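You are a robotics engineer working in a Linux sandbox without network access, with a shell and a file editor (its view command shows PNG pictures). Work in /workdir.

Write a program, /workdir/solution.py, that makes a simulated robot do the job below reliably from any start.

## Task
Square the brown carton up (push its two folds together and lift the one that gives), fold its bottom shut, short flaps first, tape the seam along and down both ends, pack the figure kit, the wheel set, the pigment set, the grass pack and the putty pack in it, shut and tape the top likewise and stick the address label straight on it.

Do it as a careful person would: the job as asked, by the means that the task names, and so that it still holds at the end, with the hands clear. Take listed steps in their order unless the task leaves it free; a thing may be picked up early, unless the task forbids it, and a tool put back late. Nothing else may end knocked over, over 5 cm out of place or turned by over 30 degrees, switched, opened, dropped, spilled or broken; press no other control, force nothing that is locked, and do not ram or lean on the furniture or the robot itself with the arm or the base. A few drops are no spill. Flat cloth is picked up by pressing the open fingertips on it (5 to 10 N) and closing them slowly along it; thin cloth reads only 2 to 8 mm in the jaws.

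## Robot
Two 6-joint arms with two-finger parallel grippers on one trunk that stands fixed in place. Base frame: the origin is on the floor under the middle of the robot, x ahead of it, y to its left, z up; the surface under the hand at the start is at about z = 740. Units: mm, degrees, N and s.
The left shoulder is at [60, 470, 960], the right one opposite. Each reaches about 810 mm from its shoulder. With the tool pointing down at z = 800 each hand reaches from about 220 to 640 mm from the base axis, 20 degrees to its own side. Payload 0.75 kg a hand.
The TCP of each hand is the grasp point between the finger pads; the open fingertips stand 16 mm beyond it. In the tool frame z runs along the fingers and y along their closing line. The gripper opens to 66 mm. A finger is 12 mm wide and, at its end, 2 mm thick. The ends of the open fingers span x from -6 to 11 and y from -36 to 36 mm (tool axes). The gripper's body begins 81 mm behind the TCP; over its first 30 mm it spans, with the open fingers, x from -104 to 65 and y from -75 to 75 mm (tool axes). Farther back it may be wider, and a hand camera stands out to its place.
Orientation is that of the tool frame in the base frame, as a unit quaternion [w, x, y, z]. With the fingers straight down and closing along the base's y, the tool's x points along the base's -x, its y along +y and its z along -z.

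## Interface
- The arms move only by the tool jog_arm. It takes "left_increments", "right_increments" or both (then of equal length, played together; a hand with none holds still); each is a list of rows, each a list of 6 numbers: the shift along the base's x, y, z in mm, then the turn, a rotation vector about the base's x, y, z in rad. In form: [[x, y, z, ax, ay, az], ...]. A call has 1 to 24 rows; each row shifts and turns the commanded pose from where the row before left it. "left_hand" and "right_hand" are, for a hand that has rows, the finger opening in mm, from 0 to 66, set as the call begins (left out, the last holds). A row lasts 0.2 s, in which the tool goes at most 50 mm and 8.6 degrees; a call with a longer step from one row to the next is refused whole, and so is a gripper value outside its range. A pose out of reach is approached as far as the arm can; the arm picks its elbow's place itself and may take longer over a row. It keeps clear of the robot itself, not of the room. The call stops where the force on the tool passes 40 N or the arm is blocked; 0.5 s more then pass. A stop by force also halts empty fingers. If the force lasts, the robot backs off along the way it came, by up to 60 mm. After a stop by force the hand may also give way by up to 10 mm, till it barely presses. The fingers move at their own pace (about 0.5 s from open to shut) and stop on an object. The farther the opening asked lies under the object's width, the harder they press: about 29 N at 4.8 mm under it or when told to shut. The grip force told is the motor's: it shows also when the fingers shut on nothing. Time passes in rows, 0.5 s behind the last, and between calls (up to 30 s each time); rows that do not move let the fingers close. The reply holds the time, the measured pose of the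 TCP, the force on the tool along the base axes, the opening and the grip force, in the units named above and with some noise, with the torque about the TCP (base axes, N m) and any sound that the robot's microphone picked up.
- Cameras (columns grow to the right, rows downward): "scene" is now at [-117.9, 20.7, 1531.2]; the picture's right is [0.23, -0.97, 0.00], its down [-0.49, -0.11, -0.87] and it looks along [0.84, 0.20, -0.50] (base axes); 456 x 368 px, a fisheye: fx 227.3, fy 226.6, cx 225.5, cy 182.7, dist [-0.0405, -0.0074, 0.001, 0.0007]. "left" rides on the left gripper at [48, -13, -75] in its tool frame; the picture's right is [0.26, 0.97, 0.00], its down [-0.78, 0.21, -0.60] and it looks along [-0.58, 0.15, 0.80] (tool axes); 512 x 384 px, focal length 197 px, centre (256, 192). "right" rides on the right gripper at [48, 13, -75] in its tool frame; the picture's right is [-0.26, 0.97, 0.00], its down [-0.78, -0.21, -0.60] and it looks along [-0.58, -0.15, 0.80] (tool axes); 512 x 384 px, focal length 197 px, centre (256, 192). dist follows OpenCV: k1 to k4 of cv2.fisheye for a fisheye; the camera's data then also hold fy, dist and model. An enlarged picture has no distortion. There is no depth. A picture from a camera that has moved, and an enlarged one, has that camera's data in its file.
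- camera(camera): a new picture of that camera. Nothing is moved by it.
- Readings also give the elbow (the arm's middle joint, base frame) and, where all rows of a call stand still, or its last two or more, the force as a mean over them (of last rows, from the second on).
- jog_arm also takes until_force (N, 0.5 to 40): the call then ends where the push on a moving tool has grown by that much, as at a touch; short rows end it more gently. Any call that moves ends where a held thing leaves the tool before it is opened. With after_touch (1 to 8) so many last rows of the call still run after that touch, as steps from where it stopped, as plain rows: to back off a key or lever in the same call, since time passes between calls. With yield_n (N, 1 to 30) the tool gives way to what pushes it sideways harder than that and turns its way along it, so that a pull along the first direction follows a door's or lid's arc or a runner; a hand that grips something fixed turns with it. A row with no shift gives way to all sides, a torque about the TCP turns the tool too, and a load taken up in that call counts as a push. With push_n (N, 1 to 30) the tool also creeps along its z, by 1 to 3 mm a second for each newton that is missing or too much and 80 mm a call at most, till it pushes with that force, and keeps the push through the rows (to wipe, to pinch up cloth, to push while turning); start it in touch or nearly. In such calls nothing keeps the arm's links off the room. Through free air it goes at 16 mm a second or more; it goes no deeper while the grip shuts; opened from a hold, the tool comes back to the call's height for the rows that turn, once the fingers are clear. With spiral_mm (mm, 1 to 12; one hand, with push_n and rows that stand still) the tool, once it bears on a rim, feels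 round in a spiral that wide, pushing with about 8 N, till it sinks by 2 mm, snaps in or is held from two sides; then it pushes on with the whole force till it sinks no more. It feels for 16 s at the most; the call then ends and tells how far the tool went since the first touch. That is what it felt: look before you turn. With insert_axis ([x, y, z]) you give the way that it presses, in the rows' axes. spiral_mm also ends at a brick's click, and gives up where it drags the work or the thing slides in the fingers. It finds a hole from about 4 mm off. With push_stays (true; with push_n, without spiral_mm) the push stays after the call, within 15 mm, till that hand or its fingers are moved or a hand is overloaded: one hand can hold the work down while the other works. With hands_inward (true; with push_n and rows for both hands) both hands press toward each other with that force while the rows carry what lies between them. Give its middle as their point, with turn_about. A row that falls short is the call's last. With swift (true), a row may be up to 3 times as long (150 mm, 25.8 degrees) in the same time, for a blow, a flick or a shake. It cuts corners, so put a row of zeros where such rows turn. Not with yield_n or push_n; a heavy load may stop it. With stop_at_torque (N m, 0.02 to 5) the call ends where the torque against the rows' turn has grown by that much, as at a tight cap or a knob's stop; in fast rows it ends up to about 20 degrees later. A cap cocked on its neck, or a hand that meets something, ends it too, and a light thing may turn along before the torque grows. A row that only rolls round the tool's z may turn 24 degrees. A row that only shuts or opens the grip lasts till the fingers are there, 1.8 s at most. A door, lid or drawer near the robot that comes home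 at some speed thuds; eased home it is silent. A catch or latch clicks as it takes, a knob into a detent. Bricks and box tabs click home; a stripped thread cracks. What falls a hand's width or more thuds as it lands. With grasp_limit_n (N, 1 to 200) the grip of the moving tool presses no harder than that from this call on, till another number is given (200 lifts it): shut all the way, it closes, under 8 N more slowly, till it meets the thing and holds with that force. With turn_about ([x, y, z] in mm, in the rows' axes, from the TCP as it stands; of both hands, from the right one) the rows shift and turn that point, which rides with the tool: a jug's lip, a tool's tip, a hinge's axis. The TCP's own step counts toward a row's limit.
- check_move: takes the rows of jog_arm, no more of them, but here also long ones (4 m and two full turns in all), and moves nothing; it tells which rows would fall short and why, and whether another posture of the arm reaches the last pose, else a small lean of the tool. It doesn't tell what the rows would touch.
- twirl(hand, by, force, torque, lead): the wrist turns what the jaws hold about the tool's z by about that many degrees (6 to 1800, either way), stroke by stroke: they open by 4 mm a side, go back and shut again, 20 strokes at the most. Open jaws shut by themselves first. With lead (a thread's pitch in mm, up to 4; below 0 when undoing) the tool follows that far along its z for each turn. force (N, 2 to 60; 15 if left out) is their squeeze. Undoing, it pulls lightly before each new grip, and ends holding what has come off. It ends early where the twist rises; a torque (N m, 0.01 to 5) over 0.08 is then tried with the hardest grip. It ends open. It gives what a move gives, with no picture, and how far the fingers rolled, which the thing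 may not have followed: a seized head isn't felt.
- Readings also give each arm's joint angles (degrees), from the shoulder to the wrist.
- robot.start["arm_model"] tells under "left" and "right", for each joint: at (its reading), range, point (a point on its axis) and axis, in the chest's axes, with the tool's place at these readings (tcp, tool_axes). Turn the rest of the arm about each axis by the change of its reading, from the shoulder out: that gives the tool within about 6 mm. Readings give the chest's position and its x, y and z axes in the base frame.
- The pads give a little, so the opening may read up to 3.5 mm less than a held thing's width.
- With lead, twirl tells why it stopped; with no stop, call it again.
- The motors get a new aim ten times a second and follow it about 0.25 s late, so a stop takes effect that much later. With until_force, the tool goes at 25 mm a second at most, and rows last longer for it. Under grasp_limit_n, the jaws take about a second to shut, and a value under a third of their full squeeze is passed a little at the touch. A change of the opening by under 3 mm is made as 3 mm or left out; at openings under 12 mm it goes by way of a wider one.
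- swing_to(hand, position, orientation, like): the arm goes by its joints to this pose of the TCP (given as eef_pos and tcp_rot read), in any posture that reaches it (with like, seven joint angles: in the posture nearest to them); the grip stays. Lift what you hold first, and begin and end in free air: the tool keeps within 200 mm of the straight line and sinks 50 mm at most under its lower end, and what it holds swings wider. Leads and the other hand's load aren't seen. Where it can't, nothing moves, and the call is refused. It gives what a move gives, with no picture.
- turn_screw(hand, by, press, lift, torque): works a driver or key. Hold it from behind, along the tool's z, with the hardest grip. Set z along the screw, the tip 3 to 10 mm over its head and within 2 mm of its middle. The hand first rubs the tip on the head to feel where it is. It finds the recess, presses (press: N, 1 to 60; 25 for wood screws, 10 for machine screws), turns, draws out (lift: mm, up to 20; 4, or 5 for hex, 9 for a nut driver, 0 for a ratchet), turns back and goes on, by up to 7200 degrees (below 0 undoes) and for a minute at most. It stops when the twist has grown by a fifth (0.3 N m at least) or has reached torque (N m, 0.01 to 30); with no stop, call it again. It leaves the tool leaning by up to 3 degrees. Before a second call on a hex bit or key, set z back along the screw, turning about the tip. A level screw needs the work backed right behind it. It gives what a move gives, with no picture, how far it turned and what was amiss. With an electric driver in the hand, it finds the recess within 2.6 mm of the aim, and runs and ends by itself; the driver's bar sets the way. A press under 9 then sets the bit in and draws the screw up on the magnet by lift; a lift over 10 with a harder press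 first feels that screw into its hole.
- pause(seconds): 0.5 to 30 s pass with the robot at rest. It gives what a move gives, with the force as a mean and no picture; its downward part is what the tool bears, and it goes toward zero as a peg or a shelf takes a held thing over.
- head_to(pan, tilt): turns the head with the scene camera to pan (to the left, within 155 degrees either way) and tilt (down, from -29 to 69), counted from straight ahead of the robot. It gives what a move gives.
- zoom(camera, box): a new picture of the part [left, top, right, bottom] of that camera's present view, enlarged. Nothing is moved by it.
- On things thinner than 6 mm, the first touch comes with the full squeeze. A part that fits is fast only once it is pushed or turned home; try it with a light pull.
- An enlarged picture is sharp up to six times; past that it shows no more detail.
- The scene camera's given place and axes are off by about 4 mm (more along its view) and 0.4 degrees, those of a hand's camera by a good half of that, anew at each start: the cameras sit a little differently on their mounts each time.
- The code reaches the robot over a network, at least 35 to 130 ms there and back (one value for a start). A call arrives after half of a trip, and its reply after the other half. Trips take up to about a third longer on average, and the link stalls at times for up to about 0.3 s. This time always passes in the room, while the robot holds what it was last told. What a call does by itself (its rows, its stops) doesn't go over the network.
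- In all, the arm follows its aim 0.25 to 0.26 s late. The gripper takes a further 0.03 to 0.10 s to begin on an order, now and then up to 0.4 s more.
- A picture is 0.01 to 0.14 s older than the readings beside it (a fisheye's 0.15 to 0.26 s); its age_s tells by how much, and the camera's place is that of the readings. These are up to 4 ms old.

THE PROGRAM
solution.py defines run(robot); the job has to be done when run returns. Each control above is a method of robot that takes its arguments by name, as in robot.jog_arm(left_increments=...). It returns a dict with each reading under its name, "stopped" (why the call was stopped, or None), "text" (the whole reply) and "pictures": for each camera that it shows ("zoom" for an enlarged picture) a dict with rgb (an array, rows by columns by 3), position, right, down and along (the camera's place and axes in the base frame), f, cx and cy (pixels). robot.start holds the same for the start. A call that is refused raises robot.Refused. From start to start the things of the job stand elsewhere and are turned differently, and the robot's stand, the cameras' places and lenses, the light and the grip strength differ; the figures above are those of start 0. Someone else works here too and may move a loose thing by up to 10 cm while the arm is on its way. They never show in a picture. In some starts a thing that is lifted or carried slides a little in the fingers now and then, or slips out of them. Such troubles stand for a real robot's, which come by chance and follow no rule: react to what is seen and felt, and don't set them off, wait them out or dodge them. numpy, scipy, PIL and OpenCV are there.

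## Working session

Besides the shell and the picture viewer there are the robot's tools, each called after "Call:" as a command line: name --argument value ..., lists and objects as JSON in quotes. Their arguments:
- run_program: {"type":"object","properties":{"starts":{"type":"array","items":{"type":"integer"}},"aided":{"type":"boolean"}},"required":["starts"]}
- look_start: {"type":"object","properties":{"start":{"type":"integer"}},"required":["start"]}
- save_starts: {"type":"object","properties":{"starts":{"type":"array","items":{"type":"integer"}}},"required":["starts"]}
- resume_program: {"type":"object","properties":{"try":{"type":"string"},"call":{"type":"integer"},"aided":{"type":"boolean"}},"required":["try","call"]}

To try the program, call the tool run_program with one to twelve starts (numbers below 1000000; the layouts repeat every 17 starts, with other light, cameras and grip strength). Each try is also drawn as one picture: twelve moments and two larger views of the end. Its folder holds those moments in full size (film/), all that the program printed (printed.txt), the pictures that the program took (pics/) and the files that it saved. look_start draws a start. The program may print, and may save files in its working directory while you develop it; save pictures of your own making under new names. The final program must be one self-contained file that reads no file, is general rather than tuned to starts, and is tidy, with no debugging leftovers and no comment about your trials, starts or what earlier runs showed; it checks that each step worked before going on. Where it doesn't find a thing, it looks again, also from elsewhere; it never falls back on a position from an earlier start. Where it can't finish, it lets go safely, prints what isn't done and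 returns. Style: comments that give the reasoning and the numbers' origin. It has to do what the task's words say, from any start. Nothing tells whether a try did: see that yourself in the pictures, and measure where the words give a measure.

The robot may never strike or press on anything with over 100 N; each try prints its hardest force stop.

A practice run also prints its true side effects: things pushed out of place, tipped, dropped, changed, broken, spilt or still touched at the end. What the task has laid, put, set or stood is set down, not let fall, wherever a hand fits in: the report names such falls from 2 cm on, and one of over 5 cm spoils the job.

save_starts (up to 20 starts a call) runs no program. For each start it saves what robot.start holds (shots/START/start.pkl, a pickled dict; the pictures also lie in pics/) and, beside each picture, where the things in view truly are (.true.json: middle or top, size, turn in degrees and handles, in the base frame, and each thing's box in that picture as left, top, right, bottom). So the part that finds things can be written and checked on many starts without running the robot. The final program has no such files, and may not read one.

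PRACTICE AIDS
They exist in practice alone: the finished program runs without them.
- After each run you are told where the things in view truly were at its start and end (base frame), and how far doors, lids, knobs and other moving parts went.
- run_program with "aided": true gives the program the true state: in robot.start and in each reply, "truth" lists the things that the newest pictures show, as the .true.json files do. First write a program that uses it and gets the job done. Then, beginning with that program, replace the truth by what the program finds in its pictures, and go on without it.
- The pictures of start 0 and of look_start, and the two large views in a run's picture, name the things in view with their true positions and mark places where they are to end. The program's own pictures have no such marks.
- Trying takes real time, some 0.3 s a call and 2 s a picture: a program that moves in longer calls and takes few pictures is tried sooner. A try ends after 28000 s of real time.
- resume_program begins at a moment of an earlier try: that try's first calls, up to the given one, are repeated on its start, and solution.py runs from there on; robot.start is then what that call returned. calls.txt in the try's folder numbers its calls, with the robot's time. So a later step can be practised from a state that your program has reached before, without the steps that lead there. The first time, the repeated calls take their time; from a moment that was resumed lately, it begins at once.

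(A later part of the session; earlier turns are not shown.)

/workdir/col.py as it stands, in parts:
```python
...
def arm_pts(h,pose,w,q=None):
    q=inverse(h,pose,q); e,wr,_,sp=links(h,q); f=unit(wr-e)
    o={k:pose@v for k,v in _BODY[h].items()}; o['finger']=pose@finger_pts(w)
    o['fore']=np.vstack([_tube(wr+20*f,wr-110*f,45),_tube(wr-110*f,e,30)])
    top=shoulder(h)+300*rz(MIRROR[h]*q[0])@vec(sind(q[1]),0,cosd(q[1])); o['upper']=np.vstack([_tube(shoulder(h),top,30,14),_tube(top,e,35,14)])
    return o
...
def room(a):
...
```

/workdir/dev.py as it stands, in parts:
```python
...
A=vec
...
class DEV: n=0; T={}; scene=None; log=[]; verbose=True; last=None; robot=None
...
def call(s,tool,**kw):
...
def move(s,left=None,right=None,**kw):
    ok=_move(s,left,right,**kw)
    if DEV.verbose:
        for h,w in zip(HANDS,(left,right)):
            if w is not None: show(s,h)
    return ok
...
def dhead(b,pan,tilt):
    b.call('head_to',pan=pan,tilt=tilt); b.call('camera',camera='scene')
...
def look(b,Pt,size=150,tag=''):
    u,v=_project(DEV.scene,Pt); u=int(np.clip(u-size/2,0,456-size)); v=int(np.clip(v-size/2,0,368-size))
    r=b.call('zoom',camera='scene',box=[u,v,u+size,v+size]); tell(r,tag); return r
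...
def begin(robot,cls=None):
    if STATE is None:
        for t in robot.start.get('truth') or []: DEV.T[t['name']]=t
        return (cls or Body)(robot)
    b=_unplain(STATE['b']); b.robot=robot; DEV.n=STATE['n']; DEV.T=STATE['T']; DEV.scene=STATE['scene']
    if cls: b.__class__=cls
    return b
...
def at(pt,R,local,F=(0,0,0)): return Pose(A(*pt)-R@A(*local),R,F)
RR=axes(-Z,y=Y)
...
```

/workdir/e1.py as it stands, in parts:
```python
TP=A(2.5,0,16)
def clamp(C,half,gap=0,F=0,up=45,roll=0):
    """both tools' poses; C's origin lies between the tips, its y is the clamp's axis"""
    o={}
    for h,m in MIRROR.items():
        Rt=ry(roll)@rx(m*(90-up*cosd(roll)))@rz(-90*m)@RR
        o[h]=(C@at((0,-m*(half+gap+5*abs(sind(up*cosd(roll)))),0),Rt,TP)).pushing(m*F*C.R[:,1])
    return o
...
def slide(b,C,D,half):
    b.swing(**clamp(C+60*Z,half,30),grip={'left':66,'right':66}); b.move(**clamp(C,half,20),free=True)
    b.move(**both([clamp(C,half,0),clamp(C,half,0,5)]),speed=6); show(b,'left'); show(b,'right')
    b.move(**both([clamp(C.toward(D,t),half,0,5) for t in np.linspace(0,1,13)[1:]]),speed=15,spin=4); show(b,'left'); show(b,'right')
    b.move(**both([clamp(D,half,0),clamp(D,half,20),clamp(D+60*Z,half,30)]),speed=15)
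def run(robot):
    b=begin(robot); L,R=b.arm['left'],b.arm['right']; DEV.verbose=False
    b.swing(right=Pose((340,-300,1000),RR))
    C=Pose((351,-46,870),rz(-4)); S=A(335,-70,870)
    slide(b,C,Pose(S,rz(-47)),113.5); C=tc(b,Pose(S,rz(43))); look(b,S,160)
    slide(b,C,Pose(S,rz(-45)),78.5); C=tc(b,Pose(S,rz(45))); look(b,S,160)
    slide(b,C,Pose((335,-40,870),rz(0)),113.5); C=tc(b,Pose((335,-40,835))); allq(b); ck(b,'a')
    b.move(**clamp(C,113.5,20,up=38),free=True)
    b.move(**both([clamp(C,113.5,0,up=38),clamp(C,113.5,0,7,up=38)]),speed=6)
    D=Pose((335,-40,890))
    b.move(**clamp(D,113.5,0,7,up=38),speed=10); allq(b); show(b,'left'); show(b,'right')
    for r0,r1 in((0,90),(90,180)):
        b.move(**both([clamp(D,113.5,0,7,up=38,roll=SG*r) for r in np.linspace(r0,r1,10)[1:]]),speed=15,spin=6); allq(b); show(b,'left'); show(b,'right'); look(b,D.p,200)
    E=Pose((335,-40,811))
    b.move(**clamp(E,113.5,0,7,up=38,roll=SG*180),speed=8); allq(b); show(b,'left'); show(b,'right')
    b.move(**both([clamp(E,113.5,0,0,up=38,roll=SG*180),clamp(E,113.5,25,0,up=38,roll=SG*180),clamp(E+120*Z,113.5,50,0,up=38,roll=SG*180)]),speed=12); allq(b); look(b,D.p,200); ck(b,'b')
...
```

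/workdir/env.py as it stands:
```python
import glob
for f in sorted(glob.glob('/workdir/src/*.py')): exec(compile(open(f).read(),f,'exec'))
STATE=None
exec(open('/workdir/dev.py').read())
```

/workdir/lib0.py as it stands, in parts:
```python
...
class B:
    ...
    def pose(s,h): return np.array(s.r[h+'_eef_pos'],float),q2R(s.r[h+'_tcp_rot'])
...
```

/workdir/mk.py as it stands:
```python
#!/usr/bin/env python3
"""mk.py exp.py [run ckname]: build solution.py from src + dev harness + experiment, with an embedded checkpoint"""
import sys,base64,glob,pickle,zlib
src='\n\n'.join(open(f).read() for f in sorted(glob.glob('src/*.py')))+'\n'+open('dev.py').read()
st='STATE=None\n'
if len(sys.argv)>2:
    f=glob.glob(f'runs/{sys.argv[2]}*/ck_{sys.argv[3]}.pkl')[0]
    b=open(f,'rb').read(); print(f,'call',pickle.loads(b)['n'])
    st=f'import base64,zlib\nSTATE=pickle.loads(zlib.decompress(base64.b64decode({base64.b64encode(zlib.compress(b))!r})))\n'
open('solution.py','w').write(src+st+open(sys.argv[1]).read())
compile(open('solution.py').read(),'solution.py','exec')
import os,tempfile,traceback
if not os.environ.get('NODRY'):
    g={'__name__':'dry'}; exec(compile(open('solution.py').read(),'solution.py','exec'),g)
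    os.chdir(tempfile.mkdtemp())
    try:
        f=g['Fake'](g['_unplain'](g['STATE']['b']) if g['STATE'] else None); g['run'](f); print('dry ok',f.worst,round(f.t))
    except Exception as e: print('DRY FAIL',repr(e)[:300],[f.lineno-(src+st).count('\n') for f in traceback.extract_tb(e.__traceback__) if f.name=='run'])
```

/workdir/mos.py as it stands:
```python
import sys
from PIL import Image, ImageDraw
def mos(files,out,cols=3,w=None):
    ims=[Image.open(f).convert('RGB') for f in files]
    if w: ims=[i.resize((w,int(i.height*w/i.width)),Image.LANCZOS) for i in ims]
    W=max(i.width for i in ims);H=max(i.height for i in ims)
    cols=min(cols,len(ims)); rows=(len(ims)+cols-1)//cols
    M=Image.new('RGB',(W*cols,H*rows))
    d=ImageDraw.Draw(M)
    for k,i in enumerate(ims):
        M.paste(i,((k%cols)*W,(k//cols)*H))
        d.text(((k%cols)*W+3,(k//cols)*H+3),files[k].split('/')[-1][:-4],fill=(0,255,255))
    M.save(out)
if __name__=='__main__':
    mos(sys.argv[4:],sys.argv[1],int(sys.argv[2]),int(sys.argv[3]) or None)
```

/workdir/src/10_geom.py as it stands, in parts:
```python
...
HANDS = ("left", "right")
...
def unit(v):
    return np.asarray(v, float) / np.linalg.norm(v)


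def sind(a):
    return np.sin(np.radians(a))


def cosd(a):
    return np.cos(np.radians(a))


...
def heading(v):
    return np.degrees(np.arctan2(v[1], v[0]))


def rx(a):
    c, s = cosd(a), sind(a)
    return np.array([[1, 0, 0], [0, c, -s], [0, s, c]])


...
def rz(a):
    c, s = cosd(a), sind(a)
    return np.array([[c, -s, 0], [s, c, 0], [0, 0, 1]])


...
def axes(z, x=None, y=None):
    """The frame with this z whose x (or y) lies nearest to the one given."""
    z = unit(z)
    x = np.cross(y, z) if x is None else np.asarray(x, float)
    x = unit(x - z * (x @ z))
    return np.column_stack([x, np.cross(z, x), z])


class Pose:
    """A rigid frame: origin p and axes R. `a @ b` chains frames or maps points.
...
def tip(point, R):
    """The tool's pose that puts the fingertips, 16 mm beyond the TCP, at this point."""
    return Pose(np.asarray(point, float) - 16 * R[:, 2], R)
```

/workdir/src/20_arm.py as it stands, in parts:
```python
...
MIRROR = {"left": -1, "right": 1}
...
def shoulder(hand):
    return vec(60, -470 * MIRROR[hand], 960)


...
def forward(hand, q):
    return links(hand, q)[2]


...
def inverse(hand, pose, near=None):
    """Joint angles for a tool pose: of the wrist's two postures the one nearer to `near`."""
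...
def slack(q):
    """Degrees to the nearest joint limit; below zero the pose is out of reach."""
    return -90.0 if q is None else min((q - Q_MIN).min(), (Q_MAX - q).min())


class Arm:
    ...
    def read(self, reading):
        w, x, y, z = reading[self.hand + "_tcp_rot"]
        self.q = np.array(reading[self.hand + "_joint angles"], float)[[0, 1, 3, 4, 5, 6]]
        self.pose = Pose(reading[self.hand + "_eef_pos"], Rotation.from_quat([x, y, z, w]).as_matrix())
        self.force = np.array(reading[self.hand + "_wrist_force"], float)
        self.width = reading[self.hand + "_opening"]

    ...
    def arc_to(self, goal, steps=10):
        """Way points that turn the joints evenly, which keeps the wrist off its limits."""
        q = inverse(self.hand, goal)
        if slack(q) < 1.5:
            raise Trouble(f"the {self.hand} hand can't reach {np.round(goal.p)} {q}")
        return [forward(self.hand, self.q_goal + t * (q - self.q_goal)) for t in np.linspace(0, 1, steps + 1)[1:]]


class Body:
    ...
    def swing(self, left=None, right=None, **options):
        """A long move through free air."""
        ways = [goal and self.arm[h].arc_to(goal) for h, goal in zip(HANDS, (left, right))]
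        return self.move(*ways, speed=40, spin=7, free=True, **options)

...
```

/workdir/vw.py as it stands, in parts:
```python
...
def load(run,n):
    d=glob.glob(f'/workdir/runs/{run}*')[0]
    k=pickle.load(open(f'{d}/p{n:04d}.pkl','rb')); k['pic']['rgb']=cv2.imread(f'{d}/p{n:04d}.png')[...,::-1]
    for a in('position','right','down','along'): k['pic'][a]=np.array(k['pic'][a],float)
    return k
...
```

```bash
cd /workdir; sed -i 's/F=0,up=45,roll=0/F=0,up=62,roll=0/' e1.py; python3 mk.py e1.py 059 a; sed -i 's/^SG=-1/SG=1/' e1.py;  python3 mk.py e1.py 059 a
```

```text
runs/059_start0/ck_a.pkl call 212
DRY FAIL Trouble("the left hand can't reach [449.  36. 931.] None") [22]
runs/059_start0/ck_a.pkl call 212
DRY FAIL Trouble("the left hand can't reach [449.  36. 931.] None") [22]
```

```bash
cd /workdir; sed -i 's/S=A(335,-70,870)/S=A(325,-52,875)/; s/+60\*Z,half,30)/+45*Z,half,22)/g; s/Pose((351,-46,870)/Pose((351,-46,875)/; s/(335,-40,870)/(335,-40,875)/' e1.py; python3 mk.py e1.py 059 a; sed -i 's/^SG=1/SG=-1/' e1.py;  python3 mk.py e1.py 059 a
```

```text
runs/059_start0/ck_a.pkl call 212
DRY FAIL Trouble("the right hand can't reach [ 265. -157.  888.] [ 56.6  -1.3 132.2   1.   21.  178.4]") [22]
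runs/059_start0/ck_a.pkl call 212
DRY FAIL Trouble("the right hand can't reach [ 265. -157.  888.] [ 56.6  -1.3 132.2   1.   21.  178.4]") [22]
```

```bash
cd /workdir; cat > t.py <<'E'
exec(open('env.py').read()); TP=A(2.5,0,16)
for S in(A(330,25,875),A(330,25,805)):
 for h,m in MIRROR.items():
  for up in(62,40):
   for fl in(0,180):
    o=[]
    for yaw in(-50,-25,0,25,50):
      for half in(133,):
        Rt=rx(m*(90-up))@rz(-90*m+fl)@RR
        q=inverse(h,Pose(S,rz(yaw))@at((0,-m*half,0),Rt,TP)); o.append('None' if q is None else str(q[3:].round().astype(int)))
    print(S[2],h[0],up,fl,' '.join(o))
E
python3 t.py
```

```text
875.0 l 62 0 [27 85 68] [32 61 81] [ 35  40 103] [ 14  22 157] [ -31   30 -123]
875.0 l 62 180 [  27   85 -111] [ 32  61 -98] [ 35  40 -76] [ 14  23 -22] [-30  30  56]
875.0 l 40 0 [45 96 62] [56 68 59] [79 43 55] [143  19  26] [-101   31  -49]
875.0 l 40 180 [  45   96 -117] [  56   68 -121] [  79   43 -124] [ 141   18 -152] [-99  30 129]
875.0 r 62 0 [ -30   33 -122] [  7  24 168] [ 32  39 111] [31 62 88] [27 89 75]
875.0 r 62 180 [-29  34  56] [  7  25 -12] [ 32  40 -68] [ 31  62 -92] [  27   89 -104]
875.0 r 40 0 [-93  31 -56] [156  15  18] [81 39 59] [57 65 64] [47 98 70]
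875.0 r 40 180 [-92  31 122] [ 154   14 -160] [  81   39 -119] [  57   66 -115] [  47   98 -109]
805.0 l 62 0 [27 77 64] [36 52 74] [48 30 88] [ 38   9 132] [ -52   19 -100]
805.0 l 62 180 [  28   77 -116] [  36   53 -105] [ 47  30 -91] [ 35   9 -44] [-50  19  78]
805.0 l 40 0 [45 90 57] [60 63 50] [94 43 35] [160  35   7] [-123   37  -22]
805.0 l 40 180 [  45   90 -123] [  60   63 -130] [  93   42 -144] [ 160   34 -172] [-122   36  157]
805.0 r 62 0 [ -44   23 -107] [ 16  11 159] [43 30 98] [35 53 81] [28 81 71]
805.0 r 62 180 [-42  24  71] [ 15  11 -20] [ 42  30 -80] [ 35  53 -98] [  28   81 -109]
805.0 r 40 0 [-114   34  -31] [168  29   6] [97 39 40] [61 61 55] [47 93 65]
805.0 r 40 180 [-113   34  147] [ 168   28 -174] [  96   38 -139] [  61   61 -124] [  47   92 -115]
```

```bash
cd /workdir; sed -i 's/F=0,up=62,roll=0/F=0,up=70,roll=0/; s/rz(-90\*m)@RR/rz(90*m)@RR/' e1.py; python3 mk.py e1.py 059 a; sed -i 's/^SG=-1/SG=1/' e1.py;  python3 mk.py e1.py 059 a
```

```text
runs/059_start0/ck_a.pkl call 212
DRY FAIL Trouble("the left hand can't reach [330.  88. 899.] [ 44.8  13.6 130.8 132.   33.  174.8]") [30]
runs/059_start0/ck_a.pkl call 212
dry ok {'right': {'slack': 33, 'pitch': 33, 'jump': 15}, 'left': {'slack': 21, 'pitch': 29, 'jump': 18}} 66
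```

Call:
resume_program --try "059_start0" --call 212 --aided true

```text
start 0: the program ran to its end; ended at 440 s after 38 calls; force stops 0; side effects: none; picture: runs/060_start0/film.png
truly, at the start (base frame, mm): brown carton middle [365.0, -65.0, 742.0], turned -90.0 degrees; figure kit middle [318.0, 117.0, 753.0], turned 177.0 degrees; brown carton inside top [325.0, -65.0, 818.0], turned -90.0 degrees; wheel set middle [320.0, 228.0, 755.0], turned 90.0 degrees; pigment set middle [486.0, 243.0, 757.0], turned -48.0 degrees; grass pack middle [476.0, 85.0, 752.0], turned -24.0 degrees; putty pack middle [620.0, 138.0, 754.0], turned 61.0 degrees; address label middle [580.0, -10.0, 815.0], turned -90.0 degrees; brown carton back bottom flap middle [281.0, -215.0, 751.0], turned to 0.0 degrees (shut 90.0, open 0.0); brown carton back wall middle [365.0, -215.0, 751.0], turned to 178.0 degrees (shut 90.0, open 0.0); brown carton front bottom flap middle [281.0, -65.0, 742.0], turned to 0.0 degrees (shut 90.0, open 0.0); brown carton left bottom flap middle [285.0, -30.0, 748.0], turned to 0.0 degrees (shut 90.0, open 0.0); brown carton left wall middle [365.0, -30.0, 748.0], turned to 2.0 degrees (shut 90.0, open 0.0); brown carton back top flap middle [449.0, -215.0, 751.0], turned to 0.0 degrees (shut 90.0, open 0.0); brown carton front top flap middle [449.0, -65.0, 742.0], turned to 0.0 degrees (shut 90.0, open 0.0); brown carton left top flap middle [445.0, -30.0, 748.0], turned to 0.0 degrees (shut 90.0, open 0.0)
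truly, at the end (base frame, mm): brown carton middle [383.0, -37.0, 861.0], turned 95.0 degrees; figure kit middle [315.0, 118.0, 753.0], turned 176.0 degrees; brown carton inside top [306.0, -43.0, 901.0], turned 95.0 degrees; wheel set middle [320.0, 228.0, 755.0], turned 90.0 degrees; pigment set middle [486.0, 243.0, 757.0], turned -48.0 degrees; grass pack middle [476.0, 85.0, 752.0], turned -24.0 degrees; putty pack middle [620.0, 138.0, 754.0], turned 61.0 degrees; address label middle [580.0, -10.0, 815.0], turned -90.0 degrees; brown carton left wall middle [315.0, -152.0, 861.0], turned to 87.9 degrees (shut 90.0, open 0.0); brown carton left bottom flap middle [314.0, -114.0, 903.0], turned to 89.9 degrees (shut 90.0, open 0.0); brown carton right wall middle [296.0, 71.0, 861.0], turned to 87.9 degrees (shut 90.0, open 0.0); brown carton right bottom flap middle [299.0, 33.0, 903.0], turned to 89.9 degrees (shut 90.0, open 0.0); brown carton left top flap middle [315.0, -151.0, 782.0], turned to 1.5 degrees (shut 90.0, open 0.0); brown carton right top flap middle [297.0, 71.0, 782.0], turned to 0.0 degrees (shut 90.0, open 0.0); brown carton front bottom flap middle [345.0, -40.0, 907.0], turned to 90.2 degrees (shut 90.0, open 0.0); brown carton back bottom flap middle [267.0, -41.0, 907.0], turned to 89.8 degrees (shut 90.0, open 0.0)
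truly, parts that move: brown carton back bottom flap turns from 90 (shut) to 0 (open) degrees: 0 at the start, 0 to 89.9 on the way, 89.8 at the end; brown carton back wall turns from 90 (shut) to 0 (open) degrees: 178 at the start, 92.1 to 178 on the way, 92.1 at the end; brown carton front bottom flap turns from 90 (shut) to 0 (open) degrees: 0 at the start, 0 to 90.3 on the way, 90.2 at the end; brown carton left bottom flap turns from 90 (shut) to 0 (open) degrees: 0 at the start, 0 to 90 on the way, 89.9 at the end; brown carton left wall turns from 90 (shut) to 0 (open) degrees: 2 at the start, 2 to 87.9 on the way, 87.9 at the end; brown carton back top flap turns from 90 (shut) to 0 (open) degrees: 0 at the start, 0 to 0.9 on the way, 0.9 at the end; brown carton front top flap turns from 90 (shut) to 0 (open) degrees: 0 at the start, -1.9 to 4.2 on the way, 4.2 at the end; brown carton left top flap turns from 90 (shut) to 0 (open) degrees: 0 at the start, 0 to 1.8 on the way, 1.5 at the end
```

```bash
cd /workdir; ./S 3 456 | cut -c1-170
```

```text
/workdir/runs/060_start0/
217 l [360  76 890] e [ 0.6  1.3 -0.9] [0 0 0] F [-6 12 -1] o 65.7 q [ 47  24  92  18  52 -57]
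217 r [ 344 -168  891] e [ 1.2 -0.9  0. ] [0 0 0] F [ -4 -10   2] o 65.7 q [ 40  10 113  20  44 -58]
218 l [414  32 891] e [ 0.6  1.1 -0.2] [0 0 1] F [-10  18  -2] o 65.7 q [ 44  49  48  20  85 -94]
218 r [ 237 -136  890] e [ 1.1 -1.7 -0.4] [ 0  1 -1] F [ -6 -12   0] o 65.7 q [ 66   3 123 -13  36  33]
220 carton [ 389. -112.] -45.0 220 220
221 T  C[335, -58, 861] yaw-135 tilt90 In[389, -112, 901] bB=90 fB=90 ft=-0 lB=90 lt=-0 lw=88 rt=0 rw=88
224 l [331 -48 892] e [2.6 3.2 0.9] [0 0 1] F [-11  20   0] o 65.7 q [65 38 68 -8 56 24]
224 r [ 451 -175  886] e [ 1.2 -1.6 -5.1] [0 0 0] F [19  3 -1] o 66.0 q [  29   35   74   20   78 -111]
225 l [386  10 891] e [0.4 0.6 0.4] [0 0 1] F [-11  18  -2] o 65.7 q [ 48  47  52  20  81 -89]
225 r [ 263 -114  889] e [-0.9 -0.8 -1.7] [-1  1 -1] F [ -8 -12   0] o 65.7 q [ 63   8 116  -9  38  25]
227 carton [347. -68.] 46.0 227 227
228 T  C[400, -13, 861] yaw136 tilt90 In[347, -68, 901] bB=90 bt=1 bw=92 fB=90 ft=1 lB=90 rB=90 rw=88
231 l [257  16 891] e [-2.7 -0.7 -0.1] [ 1  0 -1] F [-9 14 -2] o 66.0 q [ 70  22  95 -12  46  32]
231 r [ 435 -152  886] e [ 0.6 -0.  -5. ] [ 0  1 -1] F [20  6 -2] o 66.0 q [  32   35   74   20   76 -108]
232 l [335  83 890] e [-0.4  1.3 -0.9] [0 0 0] F [-8 13 -1] o 65.7 q [ 49  20  99  17  47 -51]
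232 r [ 336 -162  887] e [ 0.6 -0.9 -4. ] [-1  1  0] F [10  3 -4] o 65.7 q [ 41  12 112  20  46 -62]
234 carton [327. -40.] 4.0 234 234
235 Q  [403.0, -36.0, 861.0] 94.0 90 bB=90 fB=90 lB=90 lw=88 rB=90
235 CK a
239 Q  [407.0, -38.0, 861.0] 93.0 90 bB=90 fB=90 lB=90 lw=88 rB=90
239 l [331  85 898] e [-4.3 -2.3 -3.4] [0 0 0] F [-2  5 -7] o 65.7 q [  40   16  118   81   38 -116]
239 r [ 333 -165  899] e [-2.1  2.5 -2.8] [0 0 0] F [ 9 -2 -5] o 65.7 q [  28   10  128   78   45 -123]
241 Q  [396.0, -41.0, 861.0] 87.0 90 bB=90 fB=90 lB=90 lw=88 rB=90
241 l [337  88 890] e [-0.7 -1.8  0.3] [0 0 0] F [ 7  1 -8] o 65.4 q [ 33  35 123 122  78 -72]
241 r [ 335 -166  889] e [-2.7  3.8 -0.7] [0 1 2] F [ 6 -2 -7] o 65.4 q [ 20  33 130 108  84 -74]
242 T  C[396, -41, 861] yaw87 tilt90 In[320, -37, 901] bB=90 fB=90 lB=90 lt=0 lw=88 rB=90 rt=-0 rw=88
244 Q  [382.0, -37.0, 862.0] 94.0 90 bB=90 fB=90 lB=90 lw=88 rB=90
244 l [333  89 897] e [-2.  -1.4 -1.2] [ 0  0 -1] F [-9 13  1] o 65.7 q [ 39  16 118  81  39  63]
244 r [ 334 -169  897] e [-1.5  1.7 -0.5] [1 1 1] F [ -9 -10   2] o 65.7 q [ 27  11 128  78  48  56]
245 T  C[382, -37, 861] yaw94 tilt90 In[306, -43, 901] bB=90 fB=90 lB=90 lt=-0 lw=88 rB=90 rt=0 rw=88
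247 Q  [386.0, -36.0, 861.0] 95.0 90 fB=90 ft=4 lB=90 lt=2 lw=88 rB=90
247 l [332  89 819] e [-3.  -2.1  0.1] [ 0  0 -1] F [-2  8  5] o 65.7 q [ 39  28 120  98  39  42]
247 r [ 339 -168  830] e [ 4.2  2.3 10.6] [2 2 0] F [ -9 -16  25] o 66.0 q [ 26  24 128  92  48  38]
249 Q  [383.0, -37.0, 861.0] 95.0 90 bB=90 fB=90 lB=90 lt=2 lw=88 rB=90
250 T  C[383, -37, 861] yaw95 tilt90 In[306, -43, 901] bB=90 fB=90 lB=90 lt=2 lw=88 rB=90 rt=0 rw=88
250 CK b
```

View /workdir/v/a.png

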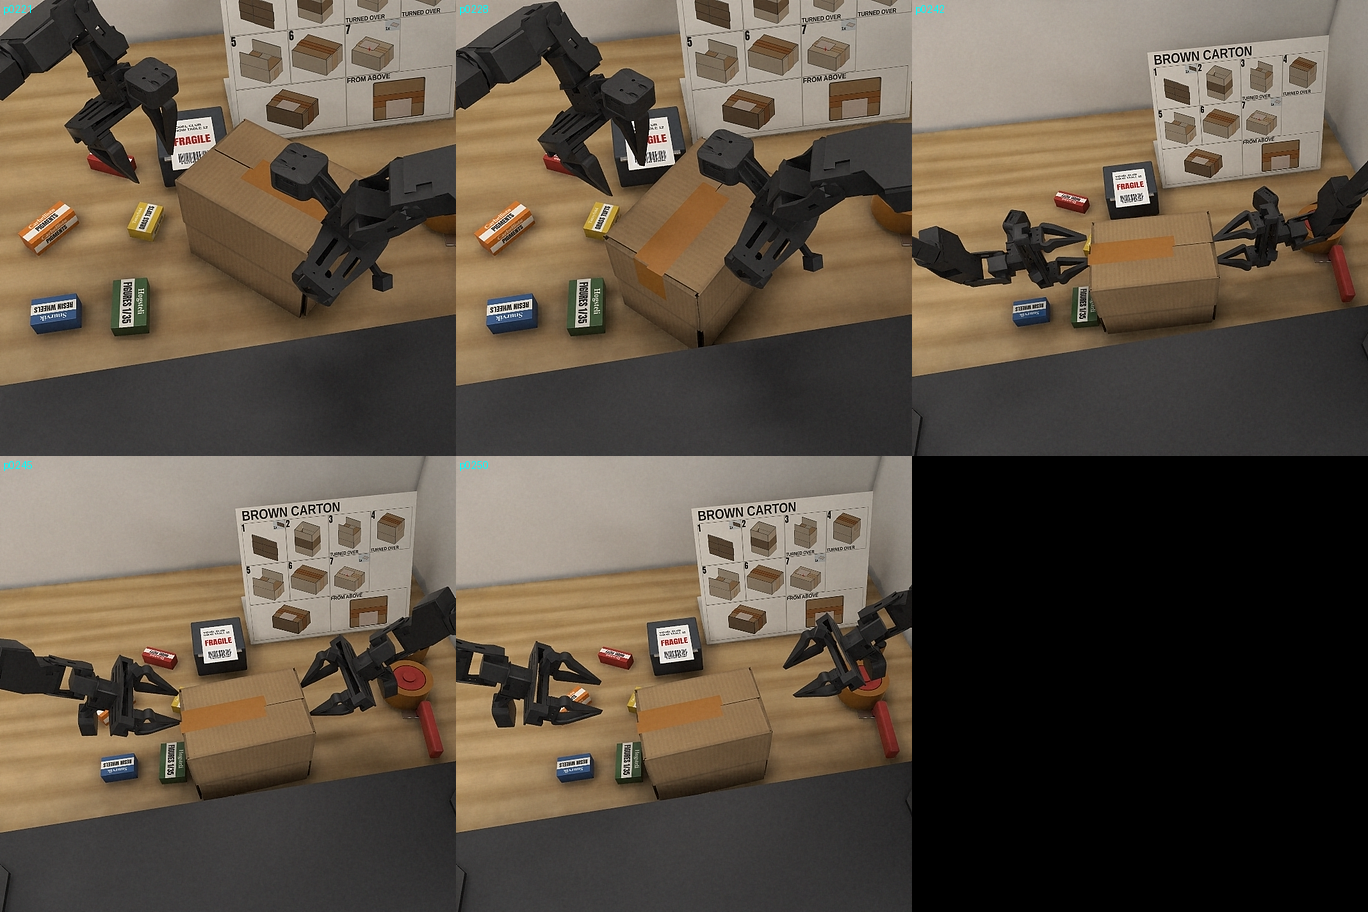

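```bash
cd /workdir
python3 - <<'E'
exec(open('vw.py').read())
k=load('027_start0',5)
for t in k['truth']: print(t)
import pickle
s=pickle.load(open('shots/0/start.pkl','rb')); print(s.keys()); print(s['arm_model']['left'] if 'arm_model' in s else '')
print({a:b for a,b in k['pic'].items() if a!='rgb'})
E
```

```text
{'name': 'brown carton', 'centre': [365.0, -65.0, 742.0], 'size': [220.0, 91.0, 4.0], 'yaw': -90.0, 'tilt': 0, 'foot_top_z': [740.0, 743.0]}
{'name': 'figure kit', 'centre': [318.0, 117.0, 753.0], 'size': [84.0, 52.0, 26.0], 'yaw': 177.0, 'tilt': 0, 'foot_top_z': [740.0, 766.0]}
{'name': 'brown carton inside', 'top': [325.0, -65.0, 818.0], 'size': [208.0, 138.0], 'yaw': -90.0}
{'name': 'wheel set', 'centre': [320.0, 228.0, 755.0], 'size': [66.0, 44.0, 30.0], 'yaw': 90.0, 'tilt': 0, 'foot_top_z': [740.0, 770.0]}
{'name': 'pigment set', 'centre': [486.0, 243.0, 757.0], 'size': [88.0, 34.0, 34.0], 'yaw': -48.0, 'tilt': 0, 'foot_top_z': [740.0, 774.0]}
{'name': 'grass pack', 'centre': [476.0, 85.0, 752.0], 'size': [58.0, 42.0, 24.0], 'yaw': -24.0, 'tilt': 0, 'foot_top_z': [740.0, 764.0]}
{'name': 'putty pack', 'centre': [620.0, 138.0, 754.0], 'size': [78.0, 30.0, 28.0], 'yaw': 61.0, 'tilt': 0, 'foot_top_z': [740.0, 768.0]}
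{'name': 'address label', 'centre': [580.0, -10.0, 815.0], 'size': [76.0, 114.0, 0.0], 'yaw': -90.0, 'tilt': 0, 'foot_top_z': [814.0, 816.0]}
{'name': 'red tape gun', 'centre': [394.0, -433.0, 769.0], 'size': [307.0, 125.0, 58.0], 'yaw': -10.0, 'tilt': 0, 'foot_top_z': [740.0, 798.0], 'handles': [[299.0, -434.0, 769.0]]}
{'name': 'brown carton back bottom flap', 'centre': [281.0, -215.0, 751.0], 'handles': [[251.0, -251.0, 751.0]], 'moves': 'turns', 'axis': [0.0, -1.0, 0.0], 'pivot': [319.0, -215.0, 751.0], 'now': 0.0, 'shut_open': [90.0, 0.0]}
{'name': 'brown carton back wall', 'centre': [365.0, -215.0, 751.0], 'moves': 'turns', 'axis': [-1.0, 0.0, 0.0], 'pivot': [365.0, -325.0, 749.0], 'now': 178.0, 'shut_open': [90.0, 0.0]}
{'name': 'brown carton back top flap', 'centre': [449.0, -215.0, 751.0], 'handles': [[479.0, -215.0, 751.0]], 'moves': 'turns', 'axis': [0.0, 1.0, 0.0], 'pivot': [411.0, -215.0, 751.0], 'now': 0.0, 'shut_open': [90.0, 0.0]}
dict_keys(['stopped', 'text', 'time', 'left_eef_pos', 'left_tcp_rot', 'left_wrist_force', 'left_ft_torque', 'left_opening', 'left_finger_force', 'left_joint angles', 'left_elbow', 'right_eef_pos', 'right_tcp_rot', 'right_wrist_force', 'right_ft_torque', 'right_opening', 'right_finger_force', 'right_joint angles', 'right_elbow', 'chest position', 'chest axes', 'head pan, tilt', 'pictures', 'arm_model'])
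{'at': [51.13, 12.13, 0.0, 75.03, 0.12, 93.8, 50.89], 'range': [[-175.0, 175.0], [-104.0, 70.0], [0.0, 0.0], [2.0, 178.0], [-175.0, 175.0], [-105.0, 126.0], [-175.0, 175.0]], 'point': [[60.0, 470.0, -48.0], [60.0, 470.0, 0.0], [60.0, 470.0, 0.0], [136.1, 375.6, 280.8], [261.5, 220.0, 290.7], [324.1, 142.3, 295.6], [322.8, 143.5, 190.9]], 'axis': [[0.0, 0.0, -1.0], [0.7786, 0.6275, 0.0], [0.0, 0.0, 0.0], [0.7786, 0.6275, 0.0], [-0.6268, 0.7776, -0.0495], [0.7787, 0.6274, -0.0022], [0.0123, -0.0118, 0.9999]], 'slides': [False, False, False, False, False, False, False], 'tcp': [321.8, 144.6, 95.9], 'tool_axes': [[-0.9999, 0.0035, 0.0115], [0.0036, 0.9999, 0.0117], [-0.0115, 0.0118, -0.9999]]}
{'position': array([-138.6,  -12.2, 1490.9]), 'right': array([-0.2, -1. ,  0. ]), 'down': array([-0.8,  0.1, -0.5]), 'along': array([ 0.5, -0.1, -0.8]), 'f': 660.6, 'cx': 451.5, 'cy': 275.3, 'age_s': 0.188}
```

```bash
cd /workdir; cat > t.py <<'E'
exec(open('env.py').read()); exec(open('col.py').read())
rng=np.random.default_rng(1); cam=A(-138,0,1491); out={h:[] for h in HANDS}
def seen(a,p):
    u=unit(cam-p); pts=np.vstack([v for k,v in a.items()]); d=pts-p; t=d@u
    m=t>35; return np.linalg.norm(d[m]-np.outer(t[m],u),axis=1).min() if m.any() else 99
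for h,m in MIRROR.items():
    while len(out[h])<26:
        p=A(rng.uniform(230,470),-m*rng.uniform(70,400),rng.uniform(790,960))
        if h=='right' and p[1]<-330 and p[2]<850: continue
        if p[0]>430 and p[2]<840: continue
        hd=heading(shoulder(h)-p)+rng.uniform(-110,110); tilt=rng.uniform(0,85) if len(out[h])%3 else rng.uniform(0,15)
        z=-A(sind(tilt)*cosd(hd),sind(tilt)*sind(hd),cosd(tilt)); R=axes(z,x=rng.normal(size=3))
        T=tip(p,R); q=inverse(h,T)
        if slack(q)<15 or q[4]<15 or abs(q[3])>120 or abs(q[5])>130: continue
        a=arm_pts(h,T,66); allp=np.vstack(list(a.values()))
        if room(a)[0]<30 or allp[:,2].min()<785 or (allp[:,1]*-m).min()<25 or ((allp[:,0]>470)&(allp[:,2]<840)).any() or ((allp[:,0]>520)&(allp[:,1]<-120)).any() or ((allp[:,1]<-350)&(allp[:,2]<830)).any(): continue
        tips=[T@A(2.5,s*33,16) for s in(1,-1)]
        if min(seen(a,t) for t in tips)<14 or abs(unit(p-cam)@z)>.85: continue
        g=[t+(t-cam)*(740-t[2])/(t[2]-cam[2]) for t in tips]
        if min(x[0] for x in g)<250 or max(x[0] for x in g)>(600 if h=='left' else 540): continue
        out[h].append(q)
for h in HANDS:
    Q=out[h]; o=[Q.pop(int(np.argmin([np.abs(q-A(51,12,75,0,94,51)).max() for q in Q])))]
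    while Q: o.append(Q.pop(int(np.argmin([np.abs(q-o[-1]).max() for q in Q]))))
    out[h]=np.round(o).astype(int).tolist()
open('e1.py','w').write('QS=%r\n'%out+'''
def run(robot):
    b=begin(robot); DEV.verbose=False
    b.swing(left=Pose((280,450,1040),RR),right=Pose((280,-420,1040),RR)); dhead(b,0,58)
    for box in([128,60,328,260],[110,100,230,220],[200,110,320,230]): b.call('zoom',camera='scene',box=box)
    for i,qs in enumerate(zip(QS['left'],QS['right'])):
        G={h:forward(h,A(*q)) for h,q in zip(HANDS,qs)}
        b.move(**{h:Pose(A(*b.arm[h].goal.p[:2],max(b.arm[h].goal.p[2],900)),b.arm[h].goal.R) for h in HANDS},speed=45) if min(b.arm[h].goal.p[2] for h in HANDS)<880 else 0
        w={h:b.arm[h].arc_to(Pose(A(*G[h].p[:2],max(G[h].p[2],900)),G[h].R))+[G[h]] for h in HANDS}
        b.move(**w,speed=45,spin=8)
        for h in HANDS:
            look(b,b.arm[h].pose@A(0,0,10),56)
            if HC: b.call('camera',camera=h)
HC=False
''')
E
python3 t.py; python3 mk.py e1.py
```

```text
dry ok {'left': {'slack': 20, 'pitch': 39, 'jump': 12}, 'right': {'slack': 28, 'pitch': 23, 'jump': 14}} 95
```

Call:
run_program --starts '[0,1,2]' --aided true

```text
start 0: the program ran to its end; ended at 109 s after 98 calls; force stops 0; side effects: none; picture: runs/061_start0/film.png
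truly, at the start (base frame, mm): brown carton middle [365.0, -65.0, 742.0], turned -90.0 degrees; figure kit middle [318.0, 117.0, 753.0], turned 177.0 degrees; brown carton inside top [325.0, -65.0, 818.0], turned -90.0 degrees; wheel set middle [320.0, 228.0, 755.0], turned 90.0 degrees; pigment set middle [486.0, 243.0, 757.0], turned -48.0 degrees; grass pack middle [476.0, 85.0, 752.0], turned -24.0 degrees; putty pack middle [620.0, 138.0, 754.0], turned 61.0 degrees; address label middle [580.0, -10.0, 815.0], turned -90.0 degrees; brown carton back bottom flap middle [281.0, -215.0, 751.0], turned to 0.0 degrees (shut 90.0, open 0.0); brown carton back wall middle [365.0, -215.0, 751.0], turned to 178.0 degrees (shut 90.0, open 0.0); brown carton front bottom flap middle [281.0, -65.0, 742.0], turned to 0.0 degrees (shut 90.0, open 0.0); brown carton left bottom flap middle [285.0, -30.0, 748.0], turned to 0.0 degrees (shut 90.0, open 0.0); brown carton left wall middle [365.0, -30.0, 748.0], turned to 2.0 degrees (shut 90.0, open 0.0); brown carton back top flap middle [449.0, -215.0, 751.0], turned to 0.0 degrees (shut 90.0, open 0.0); brown carton front top flap middle [449.0, -65.0, 742.0], turned to 0.0 degrees (shut 90.0, open 0.0); brown carton left top flap middle [445.0, -30.0, 748.0], turned to 0.0 degrees (shut 90.0, open 0.0)
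truly, at the end (base frame, mm): brown carton middle [365.0, -65.0, 742.0], turned -90.0 degrees; figure kit middle [318.0, 117.0, 753.0], turned 177.0 degrees; brown carton inside top [325.0, -65.0, 818.0], turned -90.0 degrees; wheel set middle [320.0, 228.0, 755.0], turned 90.0 degrees; pigment set middle [486.0, 243.0, 757.0], turned -48.0 degrees; grass pack middle [476.0, 85.0, 752.0], turned -24.0 degrees; putty pack middle [620.0, 138.0, 754.0], turned 61.0 degrees; address label middle [580.0, -10.0, 815.0], turned -90.0 degrees; brown carton right bottom flap middle [285.0, -250.0, 744.0], turned to -0.0 degrees (shut 90.0, open 0.0); brown carton back wall middle [365.0, -215.0, 751.0], turned to 178.0 degrees (shut 90.0, open 0.0); brown carton back bottom flap middle [281.0, -215.0, 751.0], turned to 0.0 degrees (shut 90.0, open 0.0); brown carton back top flap middle [449.0, -215.0, 751.0], turned to 0.0 degrees (shut 90.0, open 0.0); red tape gun middle [394.0, -433.0, 769.0], turned -10.0 degrees; brown carton front bottom flap middle [281.0, -65.0, 742.0], turned to 0.0 degrees (shut 90.0, open 0.0); brown carton front top flap middle [449.0, -65.0, 742.0], turned to 0.0 degrees (shut 90.0, open 0.0); brown carton left wall middle [365.0, -30.0, 748.0], turned to 2.0 degrees (shut 90.0, open 0.0)
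truly, parts that move: brown carton back bottom flap turns from 90 (shut) to 0 (open) degrees: 0 at the start, 0 to 0 on the way, 0 at the end; brown carton back wall turns from 90 (shut) to 0 (open) degrees: 178 at the start, 178 to 178 on the way, 178 at the end; brown carton front bottom flap turns from 90 (shut) to 0 (open) degrees: 0 at the start, 0 to 0 on the way, 0 at the end; brown carton left bottom flap turns from 90 (shut) to 0 (open) degrees: 0 at the start, 0 to 0 on the way, 0 at the end; brown carton left wall turns from 90 (shut) to 0 (open) degrees: 2 at the start, 2 to 2 on the way, 2 at the end; brown carton back top flap turns from 90 (shut) to 0 (open) degrees: 0 at the start, 0 to 0 on the way, 0 at the end; brown carton front top flap turns from 90 (shut) to 0 (open) degrees: 0 at the start, 0 to 0 on the way, 0 at the end; brown carton left top flap turns from 90 (shut) to 0 (open) degrees: 0 at the start, 0 to 0 on the way, 0 at the end

start 1: the program ran to its end; ended at 106 s after 98 calls; force stops 0; side effects: none; picture: runs/061_start1/film.png
truly, at the start (base frame, mm): brown carton middle [296.0, -192.0, 742.0], turned -74.0 degrees; figure kit middle [328.0, 159.0, 753.0], turned 107.0 degrees; brown carton inside top [257.0, -203.0, 819.0], turned -74.0 degrees; wheel set middle [406.0, 25.0, 755.0], turned -173.0 degrees; pigment set middle [435.0, 175.0, 757.0], turned 162.0 degrees; grass pack middle [490.0, 75.0, 752.0], turned -94.0 degrees; putty pack middle [569.0, 68.0, 754.0], turned 56.0 degrees; address label middle [582.0, -83.0, 815.0], turned -117.0 degrees; brown carton left top flap middle [363.0, -137.0, 748.0], turned to 0.0 degrees (shut 90.0, open 0.0); brown carton front top flap middle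 [376.0, -169.0, 742.0], turned to -0.0 degrees (shut 90.0, open 0.0); brown carton left wall middle [286.0, -159.0, 748.0], turned to 2.0 degrees (shut 90.0, open 0.0); brown carton back top flap middle [418.0, -313.0, 751.0], turned to 0.0 degrees (shut 90.0, open 0.0); brown carton back wall middle [337.0, -336.0, 751.0], turned to 178.0 degrees (shut 90.0, open 0.0); brown carton left bottom flap middle [209.0, -181.0, 748.0], turned to 0.0 degrees (shut 90.0, open 0.0); brown carton front bottom flap middle [215.0, -216.0, 742.0], turned to -0.0 degrees (shut 90.0, open 0.0); brown carton back bottom flap middle [256.0, -360.0, 751.0], turned to 0.0 degrees (shut 90.0, open 0.0)
truly, at the end (base frame, mm): brown carton middle [296.0, -192.0, 742.0], turned -74.0 degrees; figure kit middle [328.0, 159.0, 753.0], turned 107.0 degrees; brown carton inside top [257.0, -203.0, 819.0], turned -74.0 degrees; wheel set middle [406.0, 25.0, 755.0], turned -173.0 degrees; pigment set middle [496.0, 254.0, 757.0], turned 164.0 degrees; grass pack middle [490.0, 75.0, 752.0], turned -94.0 degrees; putty pack middle [569.0, 68.0, 754.0], turned 56.0 degrees; address label middle [582.0, -83.0, 815.0], turned -117.0 degrees; brown carton back wall middle [337.0, -336.0, 751.0], turned to 178.0 degrees (shut 90.0, open 0.0); brown carton back top flap middle [418.0, -313.0, 751.0], turned to 0.0 degrees (shut 90.0, open 0.0); brown carton back bottom flap middle [256.0, -360.0, 751.0], turned to 0.0 degrees (shut 90.0, open 0.0); brown carton front top flap middle [376.0, -169.0, 742.0], turned to -0.0 degrees (shut 90.0, open 0.0); brown carton left wall middle [286.0, -159.0, 748.0], turned to 2.0 degrees (shut 90.0, open 0.0); brown carton front bottom flap middle [215.0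, -216.0, 742.0], turned to -0.0 degrees (shut 90.0, open 0.0); brown carton left top flap middle [363.0, -137.0, 748.0], turned to 0.0 degrees (shut 90.0, open 0.0); brown carton left bottom flap middle [209.0, -181.0, 748.0], turned to 0.0 degrees (shut 90.0, open 0.0)
truly, parts that move: brown carton left top flap turns from 90 (shut) to 0 (open) degrees: 0 at the start, 0 to 0 on the way, 0 at the end; brown carton front top flap turns from 90 (shut) to 0 (open) degrees: -0 at the start, -0 to -0 on the way, -0 at the end; brown carton left wall turns from 90 (shut) to 0 (open) degrees: 2 at the start, 2 to 2 on the way, 2 at the end; brown carton back top flap turns from 90 (shut) to 0 (open) degrees: 0 at the start, 0 to 0 on the way, 0 at the end; brown carton back wall turns from 90 (shut) to 0 (open) degrees: 178 at the start, 178 to 178 on the way, 178 at the end; brown carton left bottom flap turns from 90 (shut) to 0 (open) degrees: 0 at the start, 0 to 0 on the way, 0 at the end; brown carton front bottom flap turns from 90 (shut) to 0 (open) degrees: -0 at the start, -0 to -0 on the way, -0 at the end; brown carton back bottom flap turns from 90 (shut) to 0 (open) degrees: 0 at the start, 0 to 0 on the way, 0 at the end

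start 2: the program ran to its end; ended at 109 s after 98 calls; force stops 0; side effects: none; picture: runs/061_start2/film.png
truly, at the start (base frame, mm): brown carton middle [418.0, -118.0, 742.0], turned -89.0 degrees; figure kit middle [249.0, 28.0, 753.0], turned -97.0 degrees; brown carton inside top [379.0, -119.0, 818.0], turned -89.0 degrees; wheel set middle [261.0, 178.0, 755.0], turned 179.0 degrees; pigment set middle [478.0, 79.0, 757.0], turned -35.0 degrees; grass pack middle [377.0, 104.0, 752.0], turned -131.0 degrees; putty pack middle [573.0, 128.0, 754.0], turned -58.0 degrees; address label middle [575.0, -58.0, 815.0], turned -94.0 degrees; brown carton back bottom flap middle [336.0, -269.0, 751.0], turned to 0.0 degrees (shut 90.0, open 0.0); brown carton back wall middle [420.0, -268.0, 751.0], turned to 178.0 degrees (shut 90.0, open 0.0); brown carton front bottom flap middle [335.0, -119.0, 742.0], turned to 0.0 degrees (shut 90.0, open 0.0); brown carton left bottom flap middle [338.0, -84.0, 748.0], turned to 0.0 degrees (shut 90.0, open 0.0); brown carton left wall middle [418.0, -83.0, 748.0], turned to 2.0 degrees (shut 90.0, open 0.0); brown carton back top flap middle [504.0, -267.0, 751.0], turned to 0.0 degrees (shut 90.0, open 0.0); brown carton front top flap middle [502.0, -117.0, 742.0], turned to 0.0 degrees (shut 90.0, open 0.0); brown carton left top flap middle [498.0, -82.0, 748.0], turned to 0.0 degrees (shut 90.0, open 0.0)
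truly, at the end (base frame, mm): brown carton middle [418.0, -118.0, 742.0], turned -89.0 degrees; figure kit middle [249.0, 28.0, 753.0], turned -97.0 degrees; brown carton inside top [379.0, -119.0, 818.0], turned -89.0 degrees; wheel set middle [261.0, 178.0, 755.0], turned 179.0 degrees; pigment set middle [478.0, 79.0, 757.0], turned -35.0 degrees; grass pack middle [377.0, 104.0, 752.0], turned -131.0 degrees; putty pack middle [573.0, 128.0, 754.0], turned -58.0 degrees; address label middle [575.0, -58.0, 815.0], turned -94.0 degrees; brown carton back bottom flap middle [336.0, -269.0, 751.0], turned to 0.0 degrees (shut 90.0, open 0.0); brown carton right bottom flap middle [341.0, -304.0, 744.0], turned to -0.0 degrees (shut 90.0, open 0.0); brown carton back wall middle [420.0, -268.0, 751.0], turned to 178.0 degrees (shut 90.0, open 0.0); brown carton front bottom flap middle [335.0, -119.0, 742.0], turned to 0.0 degrees (shut 90.0, open 0.0); brown carton back top flap middle [504.0, -267.0, 751.0], turned to 0.0 degrees (shut 90.0, open 0.0); brown carton left bottom flap middle [338.0, -84.0, 748.0], turned to 0.0 degrees (shut 90.0, open 0.0); red tape gun middle [417.0, -465.0, 769.0], turned -8.0 degrees; brown carton left wall middle [418.0, -83.0, 748.0], turned to 2.0 degrees (shut 90.0, open 0.0)
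truly, parts that move: brown carton back bottom flap turns from 90 (shut) to 0 (open) degrees: 0 at the start, 0 to 0 on the way, 0 at the end; brown carton back wall turns from 90 (shut) to 0 (open) degrees: 178 at the start, 178 to 178 on the way, 178 at the end; brown carton front bottom flap turns from 90 (shut) to 0 (open) degrees: 0 at the start, 0 to 0 on the way, 0 at the end; brown carton left bottom flap turns from 90 (shut) to 0 (open) degrees: 0 at the start, 0 to 0 on the way, 0 at the end; brown carton left wall turns from 90 (shut) to 0 (open) degrees: 2 at the start, 2 to 2 on the way, 2 at the end; brown carton back top flap turns from 90 (shut) to 0 (open) degrees: 0 at the start, 0 to 0 on the way, 0 at the end; brown carton front top flap turns from 90 (shut) to 0 (open) degrees: 0 at the start, 0 to 0 on the way, 0 at the end; brown carton left top flap turns from 90 (shut) to 0 (open) degrees: 0 at the start, 0 to 0 on the way, 0 at the end
```

```bash
cd /workdir; ls -dt runs/* | head -3; cat runs/061_start0/log.txt | grep -v ' T ' | head; python3 mos.py v/a.png 6 228 $(ls runs/061_start0/p*.png | sed -n 2,31p)
```

```text
runs/061_start2
runs/061_start1
runs/061_start0
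```

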